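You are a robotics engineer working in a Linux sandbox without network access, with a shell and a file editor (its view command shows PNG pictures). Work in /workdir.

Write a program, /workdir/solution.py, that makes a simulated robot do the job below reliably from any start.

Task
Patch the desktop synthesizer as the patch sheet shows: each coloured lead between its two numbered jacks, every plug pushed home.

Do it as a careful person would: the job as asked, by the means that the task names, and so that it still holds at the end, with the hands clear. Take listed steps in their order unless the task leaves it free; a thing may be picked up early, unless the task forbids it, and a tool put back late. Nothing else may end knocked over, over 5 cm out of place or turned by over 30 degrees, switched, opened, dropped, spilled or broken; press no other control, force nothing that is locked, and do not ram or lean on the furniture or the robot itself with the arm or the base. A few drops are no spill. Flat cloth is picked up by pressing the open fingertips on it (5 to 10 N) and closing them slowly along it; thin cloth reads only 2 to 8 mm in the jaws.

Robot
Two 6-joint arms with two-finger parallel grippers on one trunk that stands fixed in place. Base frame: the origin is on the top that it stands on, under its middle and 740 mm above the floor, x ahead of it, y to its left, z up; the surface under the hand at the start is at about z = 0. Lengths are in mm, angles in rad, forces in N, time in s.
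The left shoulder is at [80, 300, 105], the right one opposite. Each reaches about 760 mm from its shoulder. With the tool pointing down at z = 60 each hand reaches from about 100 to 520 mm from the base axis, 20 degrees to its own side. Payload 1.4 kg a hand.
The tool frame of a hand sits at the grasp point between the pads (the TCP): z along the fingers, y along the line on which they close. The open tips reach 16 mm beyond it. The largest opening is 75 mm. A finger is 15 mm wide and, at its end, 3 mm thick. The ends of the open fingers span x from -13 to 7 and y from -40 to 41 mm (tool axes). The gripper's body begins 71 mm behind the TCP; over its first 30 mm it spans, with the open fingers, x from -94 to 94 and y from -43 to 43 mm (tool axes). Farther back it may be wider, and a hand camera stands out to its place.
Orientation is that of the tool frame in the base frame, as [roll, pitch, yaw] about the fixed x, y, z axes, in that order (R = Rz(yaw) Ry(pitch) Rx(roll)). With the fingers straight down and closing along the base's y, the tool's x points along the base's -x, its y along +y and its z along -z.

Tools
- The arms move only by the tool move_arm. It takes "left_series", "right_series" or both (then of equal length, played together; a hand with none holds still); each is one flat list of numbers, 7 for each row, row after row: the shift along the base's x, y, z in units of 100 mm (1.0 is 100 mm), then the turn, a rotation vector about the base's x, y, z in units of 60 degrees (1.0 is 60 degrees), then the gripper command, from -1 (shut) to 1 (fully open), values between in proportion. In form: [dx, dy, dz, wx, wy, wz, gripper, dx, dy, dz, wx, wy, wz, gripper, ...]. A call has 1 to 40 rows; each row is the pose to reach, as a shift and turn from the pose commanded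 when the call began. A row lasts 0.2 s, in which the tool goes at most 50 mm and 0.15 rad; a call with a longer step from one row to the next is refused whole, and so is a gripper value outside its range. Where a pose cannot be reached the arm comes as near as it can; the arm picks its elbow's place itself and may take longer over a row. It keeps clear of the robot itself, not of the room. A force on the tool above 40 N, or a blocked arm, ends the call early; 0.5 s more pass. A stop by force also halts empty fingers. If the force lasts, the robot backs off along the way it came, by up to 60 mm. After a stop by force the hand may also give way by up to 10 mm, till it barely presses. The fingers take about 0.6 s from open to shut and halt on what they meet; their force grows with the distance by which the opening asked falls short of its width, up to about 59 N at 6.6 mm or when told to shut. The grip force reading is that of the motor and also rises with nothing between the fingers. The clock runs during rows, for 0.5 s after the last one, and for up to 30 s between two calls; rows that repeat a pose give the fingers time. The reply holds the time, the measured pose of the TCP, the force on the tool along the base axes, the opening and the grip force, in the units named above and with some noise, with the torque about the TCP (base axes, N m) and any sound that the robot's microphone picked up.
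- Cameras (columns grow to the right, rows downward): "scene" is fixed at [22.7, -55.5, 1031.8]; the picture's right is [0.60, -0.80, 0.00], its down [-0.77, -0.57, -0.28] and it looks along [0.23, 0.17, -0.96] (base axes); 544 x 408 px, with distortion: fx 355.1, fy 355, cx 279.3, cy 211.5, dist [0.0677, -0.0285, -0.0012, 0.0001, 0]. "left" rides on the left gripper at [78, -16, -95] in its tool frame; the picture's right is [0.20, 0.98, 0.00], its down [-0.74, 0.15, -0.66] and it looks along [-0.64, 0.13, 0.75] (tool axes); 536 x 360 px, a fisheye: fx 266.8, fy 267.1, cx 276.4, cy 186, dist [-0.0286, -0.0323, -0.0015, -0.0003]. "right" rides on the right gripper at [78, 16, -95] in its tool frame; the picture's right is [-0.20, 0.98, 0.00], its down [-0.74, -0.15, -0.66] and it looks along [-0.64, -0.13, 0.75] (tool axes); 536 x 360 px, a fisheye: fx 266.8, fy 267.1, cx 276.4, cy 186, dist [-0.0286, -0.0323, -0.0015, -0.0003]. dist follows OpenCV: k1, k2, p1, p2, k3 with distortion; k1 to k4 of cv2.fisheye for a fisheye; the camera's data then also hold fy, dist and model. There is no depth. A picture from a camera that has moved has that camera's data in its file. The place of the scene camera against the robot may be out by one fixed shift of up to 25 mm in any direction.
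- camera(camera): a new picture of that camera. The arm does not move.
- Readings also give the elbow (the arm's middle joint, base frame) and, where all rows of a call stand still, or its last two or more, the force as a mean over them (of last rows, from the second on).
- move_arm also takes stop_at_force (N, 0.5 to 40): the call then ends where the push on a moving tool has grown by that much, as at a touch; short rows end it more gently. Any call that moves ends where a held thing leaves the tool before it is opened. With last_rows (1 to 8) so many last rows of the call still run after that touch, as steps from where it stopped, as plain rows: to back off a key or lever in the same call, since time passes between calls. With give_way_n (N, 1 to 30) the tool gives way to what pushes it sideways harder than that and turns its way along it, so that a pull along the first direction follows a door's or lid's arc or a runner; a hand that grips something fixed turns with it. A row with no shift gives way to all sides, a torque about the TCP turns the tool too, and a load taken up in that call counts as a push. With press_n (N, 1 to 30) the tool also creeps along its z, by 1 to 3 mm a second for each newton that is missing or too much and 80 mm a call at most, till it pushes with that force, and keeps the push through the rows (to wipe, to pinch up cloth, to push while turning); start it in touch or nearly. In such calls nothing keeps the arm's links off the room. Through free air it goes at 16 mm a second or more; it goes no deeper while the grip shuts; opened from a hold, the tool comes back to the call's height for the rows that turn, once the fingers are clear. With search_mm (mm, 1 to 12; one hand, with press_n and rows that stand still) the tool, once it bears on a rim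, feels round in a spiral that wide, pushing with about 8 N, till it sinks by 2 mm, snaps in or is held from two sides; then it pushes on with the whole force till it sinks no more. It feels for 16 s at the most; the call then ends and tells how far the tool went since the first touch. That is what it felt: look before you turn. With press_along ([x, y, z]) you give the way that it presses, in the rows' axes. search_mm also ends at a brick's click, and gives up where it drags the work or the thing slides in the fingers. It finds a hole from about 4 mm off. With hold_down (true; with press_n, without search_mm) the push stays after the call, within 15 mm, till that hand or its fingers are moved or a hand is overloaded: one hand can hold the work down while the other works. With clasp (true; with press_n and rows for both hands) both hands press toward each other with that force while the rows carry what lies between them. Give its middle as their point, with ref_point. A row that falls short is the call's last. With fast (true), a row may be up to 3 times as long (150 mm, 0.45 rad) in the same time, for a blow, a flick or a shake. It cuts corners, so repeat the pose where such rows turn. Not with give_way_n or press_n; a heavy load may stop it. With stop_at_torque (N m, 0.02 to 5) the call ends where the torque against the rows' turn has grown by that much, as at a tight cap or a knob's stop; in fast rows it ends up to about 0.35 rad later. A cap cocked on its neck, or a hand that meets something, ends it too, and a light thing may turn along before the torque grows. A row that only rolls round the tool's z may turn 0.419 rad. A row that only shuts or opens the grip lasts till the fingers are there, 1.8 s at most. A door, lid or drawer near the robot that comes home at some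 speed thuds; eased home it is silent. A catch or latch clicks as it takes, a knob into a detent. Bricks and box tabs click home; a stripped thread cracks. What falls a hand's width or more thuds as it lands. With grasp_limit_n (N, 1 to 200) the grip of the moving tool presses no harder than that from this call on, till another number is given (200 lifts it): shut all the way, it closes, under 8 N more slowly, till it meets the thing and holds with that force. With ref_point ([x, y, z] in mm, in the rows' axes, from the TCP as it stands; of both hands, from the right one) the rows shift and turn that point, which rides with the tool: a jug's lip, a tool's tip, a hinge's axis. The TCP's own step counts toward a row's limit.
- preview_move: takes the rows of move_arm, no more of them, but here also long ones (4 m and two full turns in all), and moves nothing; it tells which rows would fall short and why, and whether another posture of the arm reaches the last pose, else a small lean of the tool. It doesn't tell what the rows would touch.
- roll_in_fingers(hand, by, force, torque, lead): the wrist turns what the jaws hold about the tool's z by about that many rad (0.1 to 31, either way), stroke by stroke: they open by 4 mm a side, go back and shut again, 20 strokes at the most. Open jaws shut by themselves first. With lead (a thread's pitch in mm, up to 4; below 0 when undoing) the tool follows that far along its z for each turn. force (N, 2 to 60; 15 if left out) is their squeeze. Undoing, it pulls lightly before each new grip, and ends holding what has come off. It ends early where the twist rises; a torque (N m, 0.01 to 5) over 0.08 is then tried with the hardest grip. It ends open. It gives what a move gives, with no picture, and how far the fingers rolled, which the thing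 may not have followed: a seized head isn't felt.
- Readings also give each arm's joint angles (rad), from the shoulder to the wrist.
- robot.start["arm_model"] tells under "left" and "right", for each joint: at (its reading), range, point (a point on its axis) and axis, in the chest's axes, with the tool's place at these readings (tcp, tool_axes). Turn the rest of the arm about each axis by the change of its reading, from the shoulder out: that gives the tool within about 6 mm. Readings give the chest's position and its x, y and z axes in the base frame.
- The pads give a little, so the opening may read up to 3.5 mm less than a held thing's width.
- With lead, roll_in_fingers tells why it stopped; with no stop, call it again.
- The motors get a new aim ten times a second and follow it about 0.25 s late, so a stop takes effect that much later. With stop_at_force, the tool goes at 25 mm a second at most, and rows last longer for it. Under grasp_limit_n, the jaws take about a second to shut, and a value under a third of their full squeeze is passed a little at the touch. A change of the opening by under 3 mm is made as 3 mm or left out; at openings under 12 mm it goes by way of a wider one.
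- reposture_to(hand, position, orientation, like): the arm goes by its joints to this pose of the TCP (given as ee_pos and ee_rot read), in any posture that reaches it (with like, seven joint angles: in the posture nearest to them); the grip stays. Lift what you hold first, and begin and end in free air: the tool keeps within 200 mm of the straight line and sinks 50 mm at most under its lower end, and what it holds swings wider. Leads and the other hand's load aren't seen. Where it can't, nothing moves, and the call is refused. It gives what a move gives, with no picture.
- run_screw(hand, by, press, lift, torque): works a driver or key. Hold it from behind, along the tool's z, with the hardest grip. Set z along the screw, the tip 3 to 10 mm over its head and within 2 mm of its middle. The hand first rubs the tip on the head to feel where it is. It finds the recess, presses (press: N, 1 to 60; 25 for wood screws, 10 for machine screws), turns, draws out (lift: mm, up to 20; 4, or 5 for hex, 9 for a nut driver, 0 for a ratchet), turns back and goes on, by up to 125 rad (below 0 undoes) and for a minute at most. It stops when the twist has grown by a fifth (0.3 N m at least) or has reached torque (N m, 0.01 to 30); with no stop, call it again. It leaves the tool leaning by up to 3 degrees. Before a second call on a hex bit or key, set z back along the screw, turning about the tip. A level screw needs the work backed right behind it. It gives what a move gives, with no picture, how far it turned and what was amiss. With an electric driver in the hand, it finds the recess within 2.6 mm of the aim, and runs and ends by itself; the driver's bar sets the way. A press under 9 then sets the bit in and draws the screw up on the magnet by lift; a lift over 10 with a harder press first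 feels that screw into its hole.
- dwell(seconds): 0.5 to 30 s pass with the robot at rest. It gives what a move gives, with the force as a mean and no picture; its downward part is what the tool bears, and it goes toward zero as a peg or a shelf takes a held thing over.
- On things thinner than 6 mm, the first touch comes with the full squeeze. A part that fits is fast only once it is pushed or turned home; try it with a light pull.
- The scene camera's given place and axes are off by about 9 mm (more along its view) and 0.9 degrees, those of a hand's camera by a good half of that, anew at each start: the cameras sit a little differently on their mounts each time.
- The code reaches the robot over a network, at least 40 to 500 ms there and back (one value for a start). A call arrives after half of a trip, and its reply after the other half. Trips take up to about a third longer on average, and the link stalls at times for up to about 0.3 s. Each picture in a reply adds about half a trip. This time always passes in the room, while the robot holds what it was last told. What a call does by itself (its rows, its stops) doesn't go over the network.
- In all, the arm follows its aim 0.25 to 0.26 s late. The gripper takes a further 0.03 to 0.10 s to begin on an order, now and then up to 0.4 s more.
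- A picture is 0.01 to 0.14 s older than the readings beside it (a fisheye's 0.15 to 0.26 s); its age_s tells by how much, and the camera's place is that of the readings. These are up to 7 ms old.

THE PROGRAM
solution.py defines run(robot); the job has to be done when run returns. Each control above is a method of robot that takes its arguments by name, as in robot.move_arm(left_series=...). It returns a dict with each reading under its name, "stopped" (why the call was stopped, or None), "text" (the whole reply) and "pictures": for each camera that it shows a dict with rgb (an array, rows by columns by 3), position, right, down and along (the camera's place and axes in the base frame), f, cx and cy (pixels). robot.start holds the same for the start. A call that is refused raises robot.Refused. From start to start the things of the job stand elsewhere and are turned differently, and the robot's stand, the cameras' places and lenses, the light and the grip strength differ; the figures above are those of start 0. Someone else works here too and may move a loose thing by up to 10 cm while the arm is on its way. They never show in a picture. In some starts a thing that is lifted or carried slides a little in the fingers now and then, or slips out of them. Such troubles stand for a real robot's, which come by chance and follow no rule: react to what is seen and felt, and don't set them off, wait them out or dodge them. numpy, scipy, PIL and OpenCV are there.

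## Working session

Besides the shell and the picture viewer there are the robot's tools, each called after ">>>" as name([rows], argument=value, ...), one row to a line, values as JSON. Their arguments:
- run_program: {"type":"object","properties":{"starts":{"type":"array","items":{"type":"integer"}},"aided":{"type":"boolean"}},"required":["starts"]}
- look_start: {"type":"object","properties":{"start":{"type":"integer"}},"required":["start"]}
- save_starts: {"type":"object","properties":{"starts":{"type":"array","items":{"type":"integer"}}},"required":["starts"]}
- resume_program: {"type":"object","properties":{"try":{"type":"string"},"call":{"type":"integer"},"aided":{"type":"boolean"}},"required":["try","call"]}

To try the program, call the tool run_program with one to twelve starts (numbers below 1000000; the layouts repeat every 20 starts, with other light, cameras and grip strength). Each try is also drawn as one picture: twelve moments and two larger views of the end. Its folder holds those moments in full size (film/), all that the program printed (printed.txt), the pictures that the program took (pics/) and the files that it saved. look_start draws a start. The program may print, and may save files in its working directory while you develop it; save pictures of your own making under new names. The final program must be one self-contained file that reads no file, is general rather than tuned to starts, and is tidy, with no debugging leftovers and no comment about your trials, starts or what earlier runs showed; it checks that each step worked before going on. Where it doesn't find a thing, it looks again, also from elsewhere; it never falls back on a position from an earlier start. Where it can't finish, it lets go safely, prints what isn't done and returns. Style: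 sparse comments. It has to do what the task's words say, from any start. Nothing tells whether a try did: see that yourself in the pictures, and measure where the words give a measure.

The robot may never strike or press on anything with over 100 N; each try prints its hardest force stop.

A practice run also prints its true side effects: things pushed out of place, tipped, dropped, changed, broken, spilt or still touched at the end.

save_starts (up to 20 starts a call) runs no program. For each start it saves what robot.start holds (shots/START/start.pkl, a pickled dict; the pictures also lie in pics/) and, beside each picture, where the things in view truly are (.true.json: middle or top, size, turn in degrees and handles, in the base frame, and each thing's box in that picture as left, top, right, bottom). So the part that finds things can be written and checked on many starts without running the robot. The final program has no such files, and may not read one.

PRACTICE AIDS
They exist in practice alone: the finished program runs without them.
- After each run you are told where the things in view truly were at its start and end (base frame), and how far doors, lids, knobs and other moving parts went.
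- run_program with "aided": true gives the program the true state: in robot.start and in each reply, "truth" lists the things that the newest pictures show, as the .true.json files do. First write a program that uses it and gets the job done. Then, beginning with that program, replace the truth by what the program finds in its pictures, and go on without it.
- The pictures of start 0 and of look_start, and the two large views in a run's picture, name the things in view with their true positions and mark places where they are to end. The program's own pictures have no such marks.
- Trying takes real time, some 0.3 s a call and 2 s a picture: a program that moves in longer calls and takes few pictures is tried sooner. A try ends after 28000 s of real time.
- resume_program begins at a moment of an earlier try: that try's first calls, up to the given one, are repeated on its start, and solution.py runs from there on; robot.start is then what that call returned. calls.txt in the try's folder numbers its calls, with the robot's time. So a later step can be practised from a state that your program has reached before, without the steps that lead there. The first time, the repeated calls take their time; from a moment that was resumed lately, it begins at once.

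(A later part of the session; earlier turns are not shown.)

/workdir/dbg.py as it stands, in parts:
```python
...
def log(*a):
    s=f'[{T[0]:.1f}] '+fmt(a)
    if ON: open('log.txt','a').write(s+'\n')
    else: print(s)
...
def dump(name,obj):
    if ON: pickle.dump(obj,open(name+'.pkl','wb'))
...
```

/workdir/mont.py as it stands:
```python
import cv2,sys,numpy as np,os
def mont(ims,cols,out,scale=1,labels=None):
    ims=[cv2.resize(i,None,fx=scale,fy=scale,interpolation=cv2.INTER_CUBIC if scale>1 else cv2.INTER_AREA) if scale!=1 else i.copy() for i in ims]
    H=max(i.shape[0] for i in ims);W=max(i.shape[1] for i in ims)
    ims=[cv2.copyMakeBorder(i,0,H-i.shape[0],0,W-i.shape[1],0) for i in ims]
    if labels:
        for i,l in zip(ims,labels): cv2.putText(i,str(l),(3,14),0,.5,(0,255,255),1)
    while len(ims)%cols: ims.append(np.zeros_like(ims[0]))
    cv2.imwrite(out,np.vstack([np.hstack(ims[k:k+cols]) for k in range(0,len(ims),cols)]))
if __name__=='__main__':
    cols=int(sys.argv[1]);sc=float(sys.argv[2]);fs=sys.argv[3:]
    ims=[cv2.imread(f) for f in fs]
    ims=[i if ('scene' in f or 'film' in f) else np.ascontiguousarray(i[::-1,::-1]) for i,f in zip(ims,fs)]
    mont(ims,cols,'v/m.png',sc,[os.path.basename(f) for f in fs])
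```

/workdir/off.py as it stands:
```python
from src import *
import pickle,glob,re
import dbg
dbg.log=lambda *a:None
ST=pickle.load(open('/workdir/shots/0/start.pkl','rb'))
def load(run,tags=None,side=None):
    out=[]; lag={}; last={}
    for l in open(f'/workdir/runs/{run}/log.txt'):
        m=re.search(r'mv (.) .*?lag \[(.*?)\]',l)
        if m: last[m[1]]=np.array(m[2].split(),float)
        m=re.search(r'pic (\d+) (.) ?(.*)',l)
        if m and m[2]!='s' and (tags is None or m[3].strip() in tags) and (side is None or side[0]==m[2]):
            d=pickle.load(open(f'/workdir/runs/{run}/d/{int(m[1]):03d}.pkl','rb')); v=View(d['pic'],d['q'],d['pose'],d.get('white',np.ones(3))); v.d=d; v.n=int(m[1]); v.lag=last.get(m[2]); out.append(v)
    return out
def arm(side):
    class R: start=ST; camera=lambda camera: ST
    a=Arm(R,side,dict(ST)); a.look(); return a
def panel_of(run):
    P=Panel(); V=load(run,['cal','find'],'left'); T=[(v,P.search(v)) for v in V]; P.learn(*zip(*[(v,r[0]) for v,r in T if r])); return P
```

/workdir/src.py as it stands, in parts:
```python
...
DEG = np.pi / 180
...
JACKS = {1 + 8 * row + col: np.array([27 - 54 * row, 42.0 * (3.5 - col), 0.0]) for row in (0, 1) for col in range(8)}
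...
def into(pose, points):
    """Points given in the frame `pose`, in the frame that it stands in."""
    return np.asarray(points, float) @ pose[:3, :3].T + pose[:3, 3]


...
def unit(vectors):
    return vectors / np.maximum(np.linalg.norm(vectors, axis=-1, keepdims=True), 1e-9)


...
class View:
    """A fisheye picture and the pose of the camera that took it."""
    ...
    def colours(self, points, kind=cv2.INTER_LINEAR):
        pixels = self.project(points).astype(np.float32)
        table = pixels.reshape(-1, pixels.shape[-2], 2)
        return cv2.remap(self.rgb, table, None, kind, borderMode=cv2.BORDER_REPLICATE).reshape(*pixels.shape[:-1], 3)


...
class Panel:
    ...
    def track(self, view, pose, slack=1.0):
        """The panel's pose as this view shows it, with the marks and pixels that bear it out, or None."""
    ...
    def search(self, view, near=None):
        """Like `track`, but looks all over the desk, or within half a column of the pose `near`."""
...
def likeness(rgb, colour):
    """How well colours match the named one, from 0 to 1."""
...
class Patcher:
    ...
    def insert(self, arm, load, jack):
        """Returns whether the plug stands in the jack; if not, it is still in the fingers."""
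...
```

View /workdir/v/a.png

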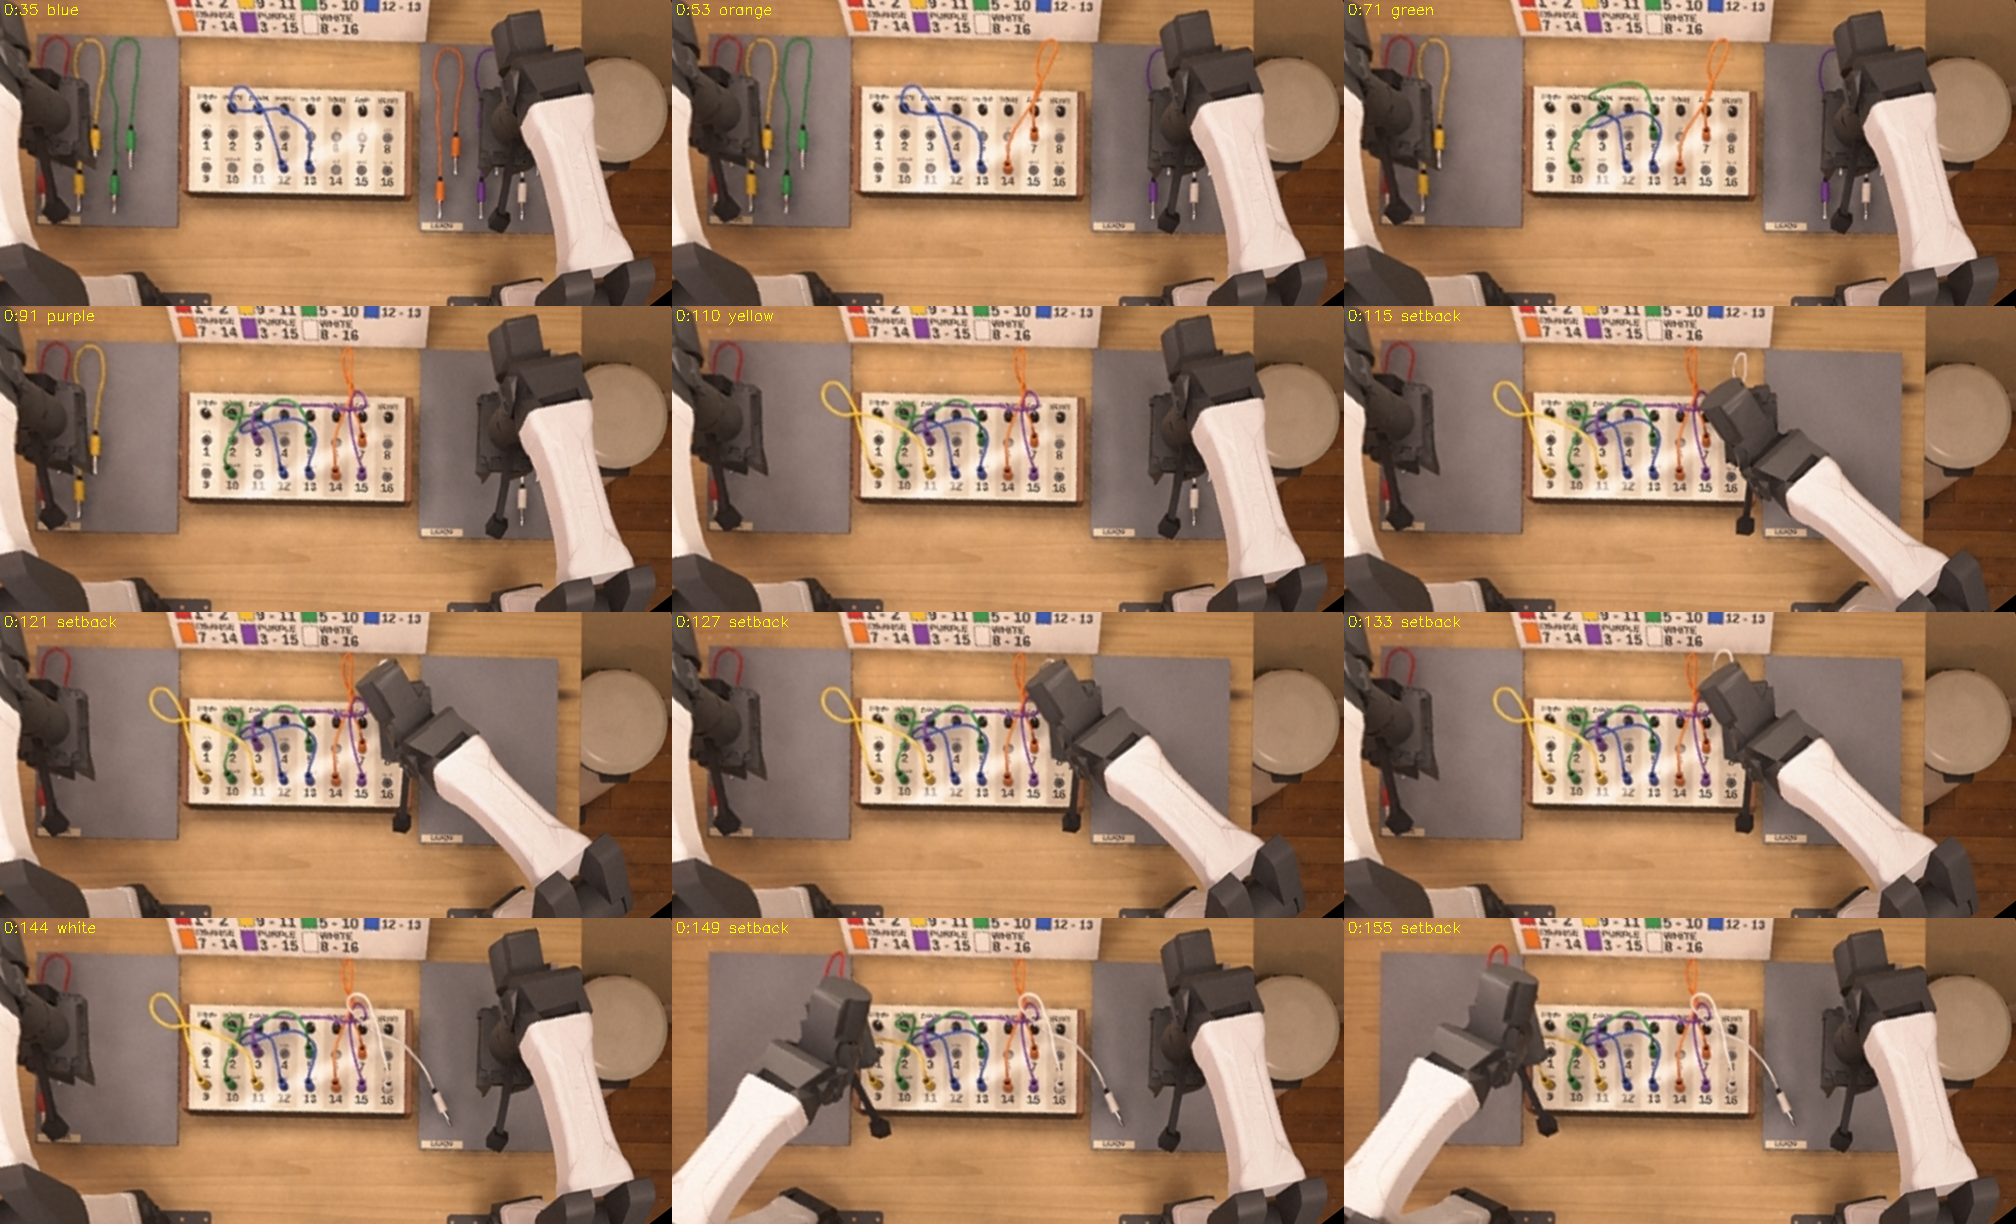

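```bash
cd /workdir && cat > /tmp/d1.py <<'E'
import sys; sys.path.insert(0,'/workdir')
from off import *
import json
np.set_printoptions(precision=0,suppress=True,linewidth=200)
d=pickle.load(open('/workdir/runs/018_start2/d/042.pkl','rb')); print(d['tag'],d['truth'])
t=json.load(open(glob.glob('/workdir/shots/0/pics/*left.true.json')[0])); t=t['things'] if isinstance(t,dict) else t; print([x for x in t if 'plug' in x['name']][0])
for st in (0,2,3,4,5,8,10,12):
    run=f'018_start{st}'; L=open(f'/workdir/runs/{run}/log.txt').read().split('\n'); pic=None
    for l in L:
        if m:=re.search(r'pic (\d+)',l): pic=int(m[1])
        if m:=re.search(r'PICK (\S+) (\d+) \[(.*?)\] (\S+) (\S+)',l): P=m
        if m:=re.search(r'near \[(.*?)\] (\S+) (\S+) (\S+) cross \[(.*?)\] (\S+)',l):
            if P[2] not in ('13','14','5','3','11','8','16'): continue
            d=pickle.load(open(f'/workdir/runs/{run}/d/{pic:03d}.pkl','rb')); mid=np.array(m[1].split(),float); cr=np.array(m[5].split(),float)
            T=[x for x in d['truth'] if x[0]==P[1]]
            if not T: continue
            x=min(T,key=lambda x:np.linalg.norm(np.array(x[1])-mid))
            print(st,P[1][:3],P[2],'seek dip',P[5],'near dip',m[3],'z %.0f cross z %.0f gap %s'%(mid[2],cr[2],m[6]),'| true',x[1][2],x[2],'d',cr-x[1],'panelz %.0f'%d['panel'][2,3])
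E
python /tmp/d1.py
```

```text
near [('red', [278.0, 499.0, 15.0], 90, 91.0), ('yellow', [204.0, 466.0, 15.0], 90, 91.0), ('yellow', [279.0, 441.0, 15.0], 90, 91.0), ('green', [204.0, 408.0, 15.0], 90, 91.0), ('green', [280.0, 383.0, 15.0], 90, 91.0), ('blue', [243.0, 81.0, 56.0], 0, 29.0), ('blue', [243.0, 123.0, 56.0], 0, 71.0), ('orange', [210.0, -124.0, 19.0], 77, 87.0), ('orange', [297.0, -3.0, 56.0], 0, 98.0), ('purple', [210.0, -205.0, 15.0], 90, 90.0)]
{'name': 'red patch plug', 'centre': [260.0, 475.0, 15.0], 'size': [14.0, 14.0, 72.0], 'yaw': 90.0, 'tilt': 90, 'foot_top_z': [8.0, 22.0], 'box': [447, -12, 523, 90]}
0 blu 13 seek dip 8 near dip 12 z 23 cross z -31 gap 0.98 | true 22.0 70 d [ 15. -22. -53.] panelz 49
0 ora 14 seek dip 7 near dip 13 z 11 cross z 20 gap 0.20 | true 19.0 77 d [-5.  8.  1.] panelz 47
0 gre 5 seek dip 4 near dip 5 z 14 cross z 8 gap 0.61 | true 15.0 87 d [ -3. -12.  -7.] panelz 49
0 yel 11 seek dip -3 near dip 4 z 14 cross z 17 gap 0.18 | true 15.0 90 d [ -5. -11.   2.] panelz 49
2 blu 13 seek dip 6 near dip 9 z 22 cross z 29 gap 0.02 | true 22.0 71 d [19. -7.  7.] panelz 48
2 ora 14 seek dip 38 near dip 38 z 15 cross z 16 gap 0.35 | true 19.0 77 d [26. -2. -3.] panelz 45
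2 ora 14 seek dip 7 near dip 26 z 26 cross z 30 gap 6.52 | true 24.0 50 d [26.  0.  6.] panelz 45
2 ora 14 seek dip 5 near dip 16 z 31 cross z 29 gap 1.61 | true 24.0 50 d [25. -1.  5.] panelz 50
2 gre 5 seek dip 25 near dip 20 z 17 cross z 12 gap 0.87 | true 16.0 83 d [ 23. -10.  -4.] panelz 48
2 gre 5 seek dip 8 near dip 7 z 18 cross z 28 gap 0.30 | true 15.0 88 d [19. -5. 13.] panelz 48
2 gre 5 seek dip 17 near dip 14 z 18 cross z 16 gap 2.04 | true 15.0 90 d [21. -3.  1.] panelz 48
2 gre 5 seek dip 5 near dip 3 z 15 cross z 22 gap 0.88 | true 15.0 90 d [21. -3.  7.] panelz 48
3 blu 13 seek dip 8 near dip 12 z 23 cross z 10 gap 0.70 | true 20.0 74 d [  3. -12. -10.] panelz 49
3 ora 14 seek dip 23 near dip 24 z 18 cross z 25 gap 1.45 | true 18.0 79 d [17.  0.  7.] panelz 50
3 ora 14 seek dip 33 near dip 46 z 57 cross z 73 gap 1.29 | true 59.0 33 d [13. -6. 14.] panelz 52
3 ora 14 seek dip 34 near dip 33 z 25 cross z 30 gap 1.14 | true 22.0 55 d [14. -9.  8.] panelz 50
3 gre 5 seek dip 2 near dip 2 z 14 cross z 16 gap 1.47 | true 16.0 85 d [ -3. -10.   0.] panelz 49
3 gre 5 seek dip 13 near dip 10 z 59 cross z 64 gap 3.70 | true 58.0 82 d [ 0. -6.  6.] panelz 49
3 gre 5 seek dip 4 near dip 6 z 53 cross z 56 gap 0.06 | true 57.0 90 d [-0. -7. -1.] panelz 49
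3 gre 5 seek dip 30 near dip 29 z 54 cross z 56 gap 0.90 | true 57.0 90 d [ 1. -7. -1.] panelz 49
3 pur 3 seek dip 10 near dip 3 z 14 cross z 16 gap 1.89 | true 15.0 90 d [  5. -17.   1.] panelz 50
3 yel 11 seek dip 0 near dip 0 z 16 cross z 14 gap 2.61 | true 15.0 90 d [ -4. -10.  -1.] panelz 49
4 blu 13 seek dip 38 near dip 39 z 15 cross z 30 gap 0.54 | true 20.0 75 d [ 3.  5. 10.] panelz 48
4 blu 13 seek dip 6 near dip 9 z 58 cross z 58 gap 0.93 | true 57.0 89 d [13.  7.  0.] panelz 49
4 ora 14 seek dip 7 near dip 33 z 10 cross z 17 gap 0.34 | true 19.0 77 d [17. -1. -2.] panelz 44
4 ora 14 seek dip 33 near dip 32 z 22 cross z 22 gap 2.73 | true 21.0 57 d [22. -2.  1.] panelz 44
4 gre 5 seek dip 0 near dip 0 z 14 cross z 16 gap 0.96 | true 15.0 87 d [4. 0. 0.] panelz 47
4 gre 5 seek dip 0 near dip 0 z 14 cross z 15 gap 1.67 | true 15.0 90 d [-4. 20.  0.] panelz 47
4 gre 5 seek dip 6 near dip 2 z 17 cross z 17 gap 0.56 | true 15.0 87 d [ 3. 18.  2.] panelz 47
4 gre 5 seek dip -1 near dip 0 z 15 cross z 15 gap 0.71 | true 15.0 90 d [ 7. 11.  0.] panelz 48
5 blu 13 seek dip 6 near dip 11 z 25 cross z 34 gap 0.15 | true 23.0 69 d [-16.  -5.  11.] panelz 50
5 ora 14 seek dip 7 near dip 12 z 16 cross z 31 gap 1.49 | true 18.0 77 d [ 5.  4. 13.] panelz 48
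5 gre 5 seek dip 30 near dip 32 z 10 cross z 21 gap 2.16 | true 16.0 82 d [-14.  -8.   5.] panelz 49
5 gre 5 seek dip 5 near dip 6 z 18 cross z 21 gap 0.05 | true 16.0 82 d [-12.  -4.   5.] panelz 50
5 gre 5 seek dip -3 near dip -1 z 14 cross z 18 gap 0.44 | true 15.0 90 d [-11.   1.   3.] panelz 50
5 gre 5 seek dip -4 near dip -1 z 13 cross z 17 gap 1.07 | true 15.0 90 d [-10.   0.   2.] panelz 51
8 blu 13 seek dip 8 near dip 10 z 22 cross z 36 gap 0.12 | true 21.0 73 d [-10.  -1.  15.] panelz 47
8 ora 14 seek dip 32 near dip 34 z 16 cross z 20 gap 0.64 | true 19.0 76 d [3. 2. 1.] panelz 48
8 gre 5 seek dip 0 near dip 0 z 16 cross z 12 gap 0.25 | true 16.0 85 d [-7. -5. -4.] panelz 47
8 gre 5 seek dip 3 near dip 1 z 11 cross z 12 gap 0.57 | true 15.0 90 d [-19.   9.  -3.] panelz 47
8 gre 5 seek dip 9 near dip 8 z 16 cross z 14 gap 1.52 | true 17.0 79 d [-15.  12.  -3.] panelz 47
8 gre 5 seek dip -2 near dip 0 z 14 cross z 11 gap 0.83 | true 15.0 90 d [-15.  13.  -4.] panelz 47
8 pur 3 seek dip 2 near dip 1 z 11 cross z 17 gap 2.39 | true 56.0 0 d [  41. -233.  -39.] panelz 47
10 blu 13 seek dip 5 near dip 8 z 17 cross z 38 gap 0.61 | true 21.0 73 d [16. -2. 17.] panelz 46
10 ora 14 seek dip 4 near dip 12 z 20 cross z 32 gap 0.13 | true 21.0 73 d [12.  4. 11.] panelz 52
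10 gre 5 seek dip 0 near dip 2 z 12 cross z 14 gap 0.25 | true 15.0 86 d [20. -9. -1.] panelz 46
10 yel 11 seek dip 5 near dip 6 z 15 cross z 18 gap 0.77 | true 16.0 84 d [18. -8.  2.] panelz 48
12 blu 13 seek dip 6 near dip 7 z 19 cross z 27 gap 1.26 | true 21.0 73 d [ 6. -4.  6.] panelz 46
12 ora 14 seek dip 25 near dip 25 z 17 cross z 15 gap 0.15 | true 18.0 77 d [ 1.  1. -3.] panelz 49
12 gre 5 seek dip 0 near dip 0 z 14 cross z 18 gap 0.59 | true 16.0 85 d [ 5. -6.  2.] panelz 46
12 yel 11 seek dip 4 near dip 0 z 17 cross z 16 gap 0.42 | true 15.0 90 d [ 5. -6.  0.] panelz 47
```

```bash
cd /workdir && cat > /tmp/d2.py <<'E'
import sys; sys.path.insert(0,'/workdir')
from off import *
np.set_printoptions(precision=0,suppress=True,linewidth=200)
for st in (0,2,3,4,5,10,12):
    run=f'018_start{st}'; L=open(f'/workdir/runs/{run}/log.txt').read().split('\n'); pic=None; out=''; show=False
    for l in L:
        if m:=re.search(r'pic (\d+) . (\S+)',l): pic=int(m[1]); tag=m[2]
        if m:=re.search(r'PICK (\S+) (\d+)',l): P=m; out=f'{st} {P[1][:3]} {P[2]}'; show=False
        if m:=re.search(r'stance \[(.*?)\]',l): stn=np.array(m[1].split(),float)
        if m:=re.search(r'held slant (\S+) .*reach (\S+) grip \[(.*?)\]',l): held=m
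        a=re.search(r'arc \[(.*?)\] depth (\S+)',l); ld=re.search(r'landed',l); lt=re.search(r'pic \d+ . (let|stuck)',l)
        if a or ld or lt:
            d=pickle.load(open(f'/workdir/runs/{run}/d/{pic:03d}.pkl','rb')); T=[x for x in d['truth'] if x[0]==P[1]]
            if not T: continue
            x=min(T,key=lambda x:np.linalg.norm(np.array(x[1])-d['tool'][:3,3]))
            if ld: land=f' #{pic} tilt{stn[1]:.0f} est lean{float(held[1])-stn[1]:.0f} r{float(held[2]):.0f} true{x[2]} z{x[1][2]:.0f} |'; first=True
            if a:
                if first: out+=land; first=False
                v=np.array(a[1].split(),float); out+=f' a({v[0]:.0f}|{float(a[2]):.0f})t{x[2]}z{x[1][2]:.0f}'; show|=abs(v[0])>4.5 or P[2] in('12',)
            if lt: out+=f' END t{x[2]}z{x[1][2]:.0f}'
        if (' IN ' in l or 'SETBACK' in l) and show: print(out); show=False
E
python /tmp/d2.py
```

```text
0 blu 12 #22 tilt44 est lean29 r21 true31 z77 | a(5|7)t7z79 a(-3|11)t0z75 END t0z56
0 blu 13 #31 tilt38 est lean30 r20 true25 z79 | a(8|7)t9z79 a(1|12)t0z75 END t0z56
0 ora 14 #49 tilt44 est lean37 r24 true39 z75 | a(13|7)t16z80 a(3|9)t6z78 END t1z56
0 yel 11 #105 tilt36 est lean28 r20 true27 z78 | a(10|5)t16z80 a(4|6)t8z79 a(-7|17)t2z69 END t0z56
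2 blu 12 #21 tilt44 est lean29 r22 true32 z77 | a(-5|9)t1z77 END t0z56
2 ora 14 #48 tilt28 est lean34 r18 true64 z65 | a(-11|16)t81z80 END t81z58 END t69z59
2 ora 14 #70 tilt44 est lean49 r26 true33 z77 | a(12|7)t16z80 a(2|10)t9z79 END t5z76 END t3z77
2 gre 10 #83 tilt33 est lean29 r22 true41 z78 | a(-13|10)t74z83 END t87z57
2 gre 10 #104 tilt36 est lean29 r18 true37 z76 | a(10|3)t19z80 a(5|3)t12z80 a(-8|9)t3z75 END t0z56
3 blu 12 #22 tilt44 est lean29 r21 true31 z77 | a(10|4)t18z80 a(-8|9)t2z76 END t0z56
3 ora 14 #50 tilt34 est lean33 r21 true46 z76 | a(-12|11)t83z83 END t83z59 #58 tilt44 est lean40 r19 true54 z70 | a(-11|12)t46z83 END t75z62 #66 tilt44 est lean38 r14 true46 z73 | a(-5|8)t25z83 a(0|13)t38z79 END t69z65 END t66z67
3 gre 5 #101 tilt41 est lean28 r22 true27 z78 | a(9|3)t15z80 a(6|3)t13z80 a(-24|16)t3z76 END t2z76 END t30z82
3 pur 3 #155 tilt36 est lean28 r20 true28 z78 | a(16|6)t24z79 a(5|6)t16z80 a(2|6)t13z80 a(-2|10)t11z79 END t12z79 END t11z79
3 yel 11 #186 tilt37 est lean28 r20 true29 z78 | a(5|6)t8z79 a(-2|11)t1z75 END t1z56
4 blu 12 #20 tilt44 est lean29 r22 true31 z77 | a(1|6)t7z79 a(-2|10)t3z76 END t0z56
4 blu 13 #31 tilt30 est lean35 r21 true62 z66 | a(9|3)t18z84 a(5|3)t12z85 a(-7|13)t19z84 END t66z67 END t90z57
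4 blu 13 #46 tilt44 est lean44 r16 true44 z74 | a(11|8)t20z79 a(6|8)t14z80 a(-11|12)t2z76 END t0z56
4 ora 14 #67 tilt30 est lean36 r19 true57 z69 | a(15|7)t25z82 a(-9|12)t27z82 END t77z61 END t70z60
4 ora 14 #82 tilt44 est lean41 r24 true43 z74 | a(14|9)t18z80 END t16z79 END t16z79
4 gre 5 #120 tilt36 est lean29 r17 true30 z82 | a(-9|14)t57z73 END t84z58
5 blu 12 #23 tilt44 est lean29 r21 true32 z77 | a(-4|9)t2z77 END t0z56
5 ora 14 #50 tilt44 est lean37 r21 true39 z75 | a(8|9)t10z79 END t8z78 END t7z78
10 blu 12 #21 tilt44 est lean29 r21 true30 z78 | a(8|7)t15z80 a(4|8)t9z79 END t7z77 END t6z78
10 ora 7 #44 tilt41 est lean28 r18 true31 z78 | a(-5|11)t5z78 END t1z56
12 blu 12 #22 tilt44 est lean29 r22 true30 z78 | a(-0|9)t4z77 END t0z56
12 gre 5 #74 tilt40 est lean27 r17 true25 z79 | a(10|7)t16z80 a(5|8)t11z79 a(-7|12)t1z76 END t1z56
12 yel 11 #124 tilt38 est lean27 r20 true28 z78 | a(8|6)t13z80 a(-5|10)t1z76 END t0z56
```

```bash
cd /workdir && python pk.py 018 4 1.0 nomark 3:101-104 0:105-108 0:41,42 3:155,156 && grep -n "" runs/018_start3/log.txt | sed -n '/pic 101 /,/pic 105 /p' | cut -c1-200
```

```text
696:[597.4]    pic 101 l land
697:[597.4]    track 5 5 [-3.9 -0.6 -0.6] [ 0.   0.6 -0.6] 0.14 agree 1
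698:[597.4] landed green 5 [-1.6  0.7 -0.2] across [-0.5  0.4 -0.9] 0.75
699:[600.0]    mv l [299.  -77.8  99.2] lag [ 0.3  1.4  1.1  4.9 -1.7 -0.2] F [ 1.  -1.7  4.2] w 13.70
700:[603.0]    mv l [291.3 -73.3 105.2] lag [-0.1  1.9 -0.   3.8 -2.3 -0.4] F [-1.1  3.7 -0.3] w 13.70
701:[603.0]    pic 102 l arc
702:[603.0]    track 14 14 [-0.7  0.5  0.9] [ 0.1  1.4 -0.1] 0.13 agree 4
703:[603.0]    arc [ 8.7 -4.1 -0.1] depth 2.75 stand [ 1.  28.9]
704:[605.5]    mv l [287.7 -72.4 104.8] lag [ 0.6  0.8  2.4  4.2 -2.5 -0. ] F [ 5.4 -4.8  7. ] w 13.70
705:[605.5]    pic 103 l arc
706:[605.5]    track 15 15 [-1.  -0.1  0. ] [ 0.2  1.6 -0.1] 0.11 agree 6
707:[605.5]    arc [ 6.  -3.  -0.1] depth 3.18 stand [ 1.  29.9]
708:[608.5]    mv l [261.7 -55.5  93.6] lag [ 0.1  0.4  0.8  0.5 -0.6  0. ] F [0.  0.1 1.7] w 0.40
709:[608.5]    pic 104 l arc
710:[608.5]    track 21 21 [ 3.1 -1.2  0.7] [-0.2  1.2  0.2] 0.10 agree 9
711:[608.5]    arc [-24.1  15.9   0.3] depth 16.16 stand [0.1 0. ]
712:[610.4]    mv l [261.7 -55.5  93.6] lag [ 0.1  0.4  0.8  0.5 -0.6  0. ] F [0.5 0.1 2. ] w 0.40
713:[611.6]    mv l [263.5 -55.8  94.5] lag [ 0.1 -0.1  0.  -0.3  0.  -0. ] F [-2.6  1.6 -1.8] w 0.40
714:[611.6]    pic 105 l stuck
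```

View /workdir/v/m.png

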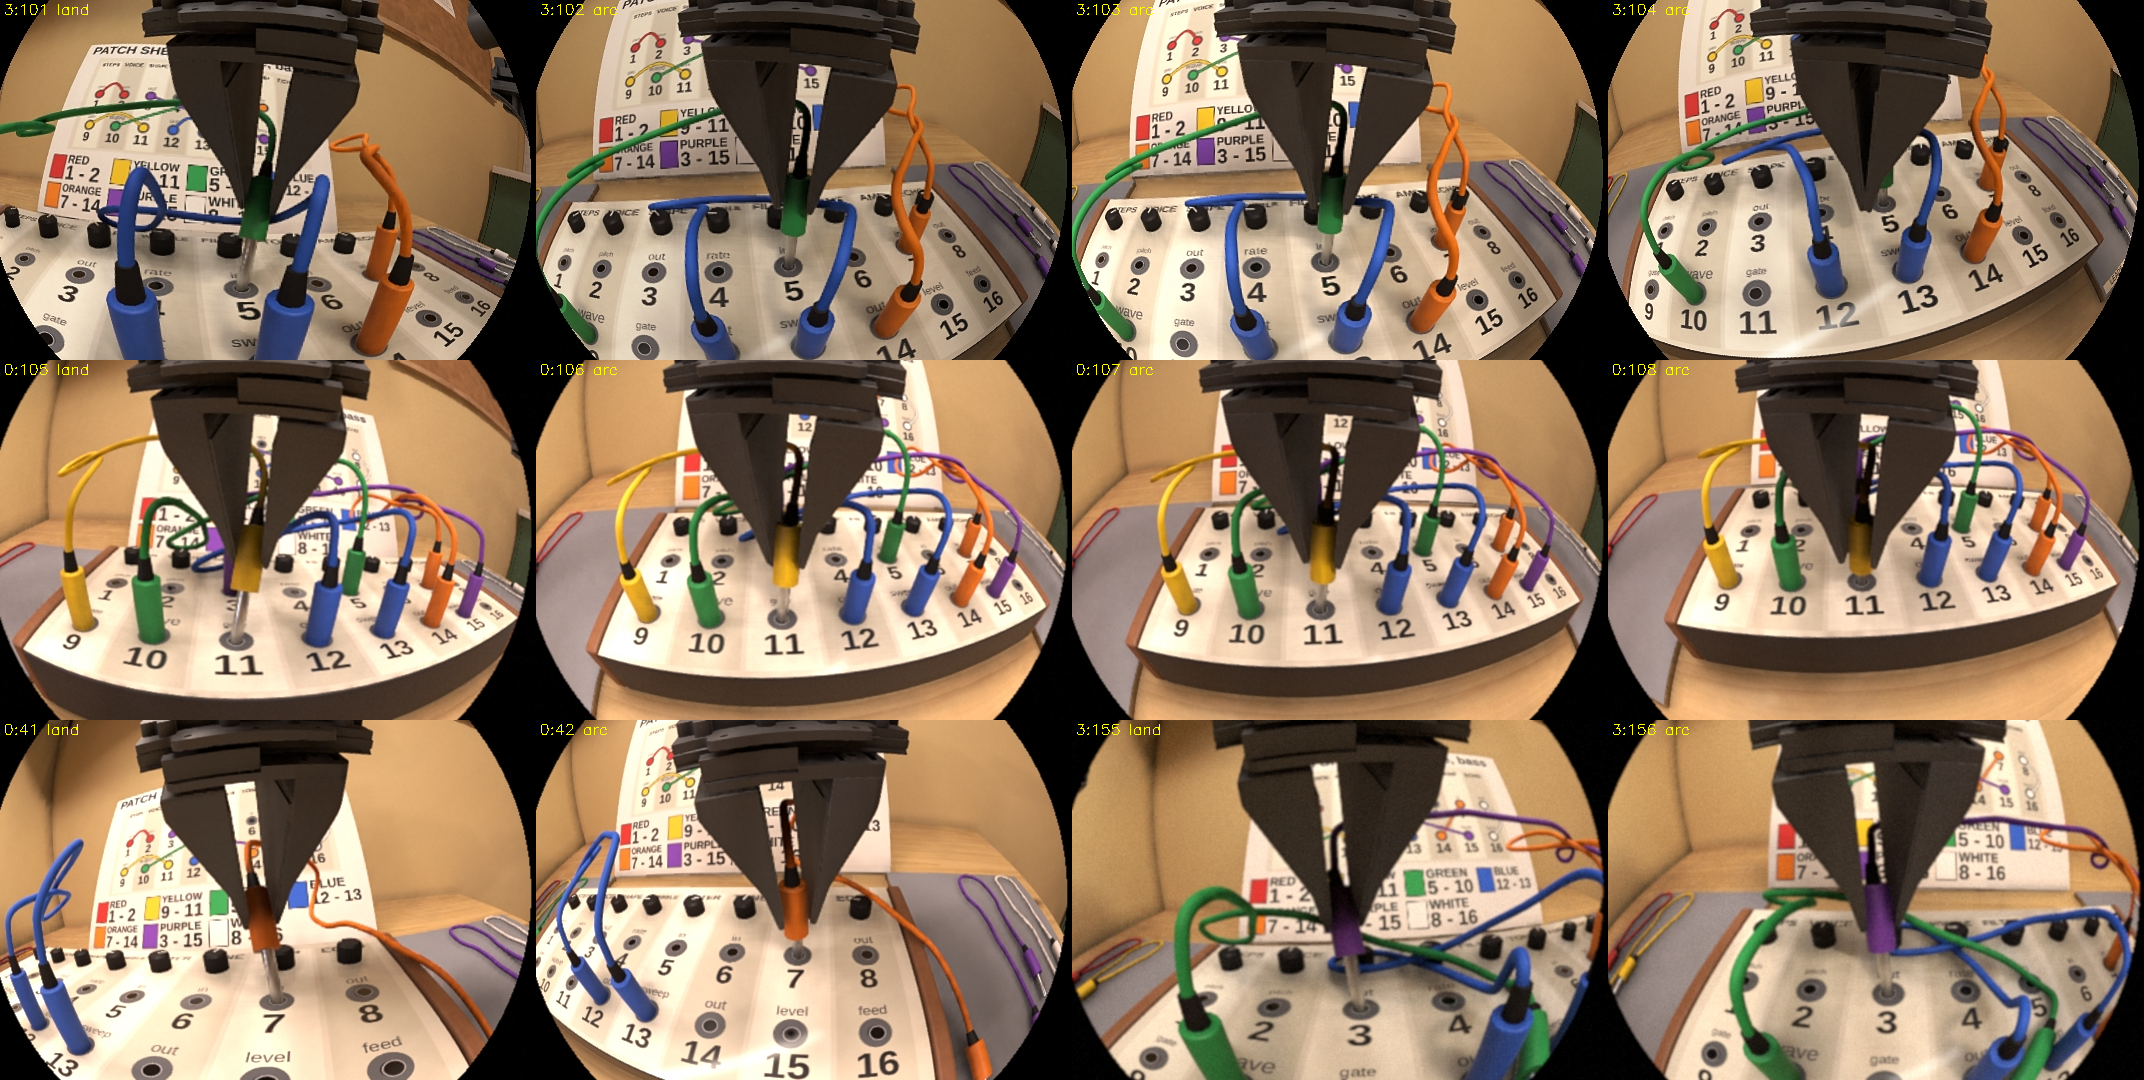

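```bash
cd /workdir
cat > /tmp/d3.py <<'E'
import sys; sys.path.insert(0,'/workdir')
from off import *
np.set_printoptions(precision=0,suppress=True,linewidth=200)
R=[]
for st in (0,2,3,4,5,8,10,12):
    run=f'018_start{st}'; P=panel_of(run); L=open(f'/workdir/runs/{run}/log.txt').read().split('\n'); 
    for l in L:
        if m:=re.search(r'pic (\d+) . (\S+)',l): pic=int(m[1]); tag=m[2]
        if m:=re.search(r'PICK (\S+) (\d+)',l): col,jack=m[1],int(m[2])
        if m:=re.search(r'IN (\S+) (\d+) True',l): P.filled[int(m[2])]=m[1]
        a=re.search(r'arc \[(.*?)\] depth (\S+) stand \[(.*?)\]',l); s=re.search(r'(stuck|proud) \d',l)
        if a or s:
            d=pickle.load(open(f'/workdir/runs/{run}/d/{pic:03d}.pkl','rb')); T=[x for x in d['truth'] if x[0]==col]
            v=View(d['pic'],d['q'],d['pose'],d['white']); r=P.track(v,d['panel'])
            if not T or not r: continue
            x=min(T,key=lambda x:np.linalg.norm(np.array(x[1])-d['tool'][:3,3]))
            v.rgb=v.rgb.astype(np.float16)
            R.append(dict(st=st,pic=pic,tag=tag,col=col,jack=jack,view=v,panel=r[0],t=x[2],z=x[1][2],a=np.array(a[1].split(),float) if a else None,depth=float(a[2]) if a else None,stand=a[3] if a else l,mount=d['mount']))
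pickle.dump(R,open('/tmp/arcs.pkl','wb')); print(len(R))
E
time python /tmp/d3.py; cat > /tmp/d4.py <<'E'
import sys; sys.path.insert(0,'/workdir')
from off import *
R=pickle.load(open('/tmp/arcs.pkl','rb'))
def pinlen(view,panel,jack,colour):
    hs=np.arange(-6,42,0.5); hole=into(panel,JACKS[jack]); n=panel[:3,2]
    across=unit(np.cross(n,hole-view.eye)); near=unit(np.cross(across,n)); near*=np.sign(near@(view.eye-hole))
    best=(0,0,0)
    for lean in np.arange(-12,13,2)*DEG:
        pts=hole+hs[:,None,None]*(n+lean*across)+np.array([-4,-2,0,2,4])[:,None]*across+np.sqrt(6.8**2-np.array([-4,-2,0,2,4])**2)[:,None]*near
        c=view.colours(pts); 
        like=likeness(c,colour).mean(1) 
        sc=[like[i:i+12].mean()-like[i-8:i].mean() for i in range(8,len(hs)-12)]
        i=int(np.argmax(sc))
        if sc[i]>best[0]: best=(sc[i],hs[8+i],lean/DEG)
    return best
out=[]
for r in R:
    if r['tag']!='arc' or r['col']=='white': continue
    v=r['view']; v.rgb=v.rgb.astype(np.float32)
    s,h,l=pinlen(v,r['panel'],r['jack'],r['col'])
    out.append((r['t']>23,r['z'],r['t'],f"t{r['t']}z{r['z']-56:.0f}:h{h:.0f}@{s:.1f}/S{r['stand'].split()[1][:2]}"))
print(' '.join(o[-1] for o in sorted(out)))
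E
python /tmp/d4.py
```

```text
135
t0z12:h12@0.9/S10 t2z13:h12@1.0/S10 t1z18:h18@1.0/S10 t0z19:h18@0.9/S11 t0z19:h18@1.0/S11 t1z19:h18@1.0/S11 t1z19:h19@1.0/S11 t1z19:h20@0.9/S10 t3z19:h18@0.9/S16 t1z20:h18@0.9/S10 t1z20:h19@1.0/S17 t1z20:h20@0.9/S11 t1z20:h20@0.9/S13 t1z20:h20@1.0/S11 t1z20:h20@1.0/S12 t1z20:h20@1.0/S12 t1z20:h20@1.0/S12 t1z20:h20@1.0/S12 t1z20:h20@1.0/S13 t1z20:h20@1.0/S18 t1z20:h21@0.8/S18 t2z20:h18@0.9/S10 t2z20:h18@1.0/S16 t2z20:h18@1.0/S18 t2z20:h19@1.0/S11 t2z20:h20@0.9/S12 t2z20:h20@1.0/S13 t2z20:h21@1.0/S13 t3z20:h20@0.5/S0. t3z20:h21@1.0/S20 t3z20:h22@1.0/S20 t1z21:h20@0.9/S12 t1z21:h20@0.9/S12 t1z21:h20@1.0/S12 t2z21:h19@0.9/S9. t2z21:h20@0.9/S11 t2z21:h21@1.0/S13 t2z21:h21@1.0/S20 t2z21:h22@0.9/S20 t4z21:h22@1.0/S15 t4z21:h22@1.0/S16 t5z22:h20@1.0/S11 t6z22:h26@0.9/S24 t3z23:h24@1.0/S22 t7z23:h26@0.9/S24 t7z23:h28@0.9/S25 t8z23:h28@1.0/S20 t8z23:h28@1.0/S21 t9z23:h27@1.0/S25 t9z23:h28@1.0/S21 t9z23:h28@1.0/S25 t9z23:h28@1.0/S25 t9z23:h28@1.0/S26 t10z23:h28@1.0/S26 t10z23:h29@1.0/S26 t11z23:h30@0.9/S28 t11z23:h30@1.0/S26 t20z23:h34@1.0/S28 t4z24:h25@1.0/S24 t12z24:h30@0.9/S27 t13z24:h30@0.9/S28 t13z24:h30@1.0/S29 t13z24:h31@0.9/S27 t13z24:h32@0.9/S29 t14z24:h30@1.0/S20 t15z24:h32@1.0/S28 t15z24:h32@1.0/S29 t16z24:h32@0.9/S30 t16z24:h32@1.0/S26 t16z24:h32@1.0/S28 t16z24:h32@1.0/S28 t16z24:h32@1.0/S30 t18z24:h32@0.9/S31 t18z24:h33@1.0/S30 t18z24:h34@1.0/S29 t19z24:h34@1.0/S29 t3z25:h26@1.0/S25 t8z25:h28@1.0/S26 t18z28:h34@0.9/S29 t19z28:h22@1.0/S24 t21z28:h34@0.7/S28 t12z29:h32@1.0/S30 t15z29:h34@1.0/S31 t81z-40:h20@1.0/S12 t80z-39:h20@1.0/S15 t57z17:h-0@0.6/S0. t96z20:h-1@0.3/S0. t24z23:h36@0.9/S31 t38z23:h22@0.9/S18 t81z24:h4@0.2/S0. t84z25:h1@0.3/S6. t25z26:h36@0.8/S32 t27z26:h21@0.9/S17 t25z27:h20@0.9/S21 t46z27:h6@0.5/S14 t74z27:h-2@0.3/S12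 t83z27:h5@0.4/S4.
real	3m3.306s
user	2m54.552s
sys	0m12.088s
```

```bash
cd /workdir && python pk.py 018 5 1.8 nomark crop=160,100,380,350 0:138-143 12:157-161 10:125,126 0:112,113 
```

```text
(no output)
```

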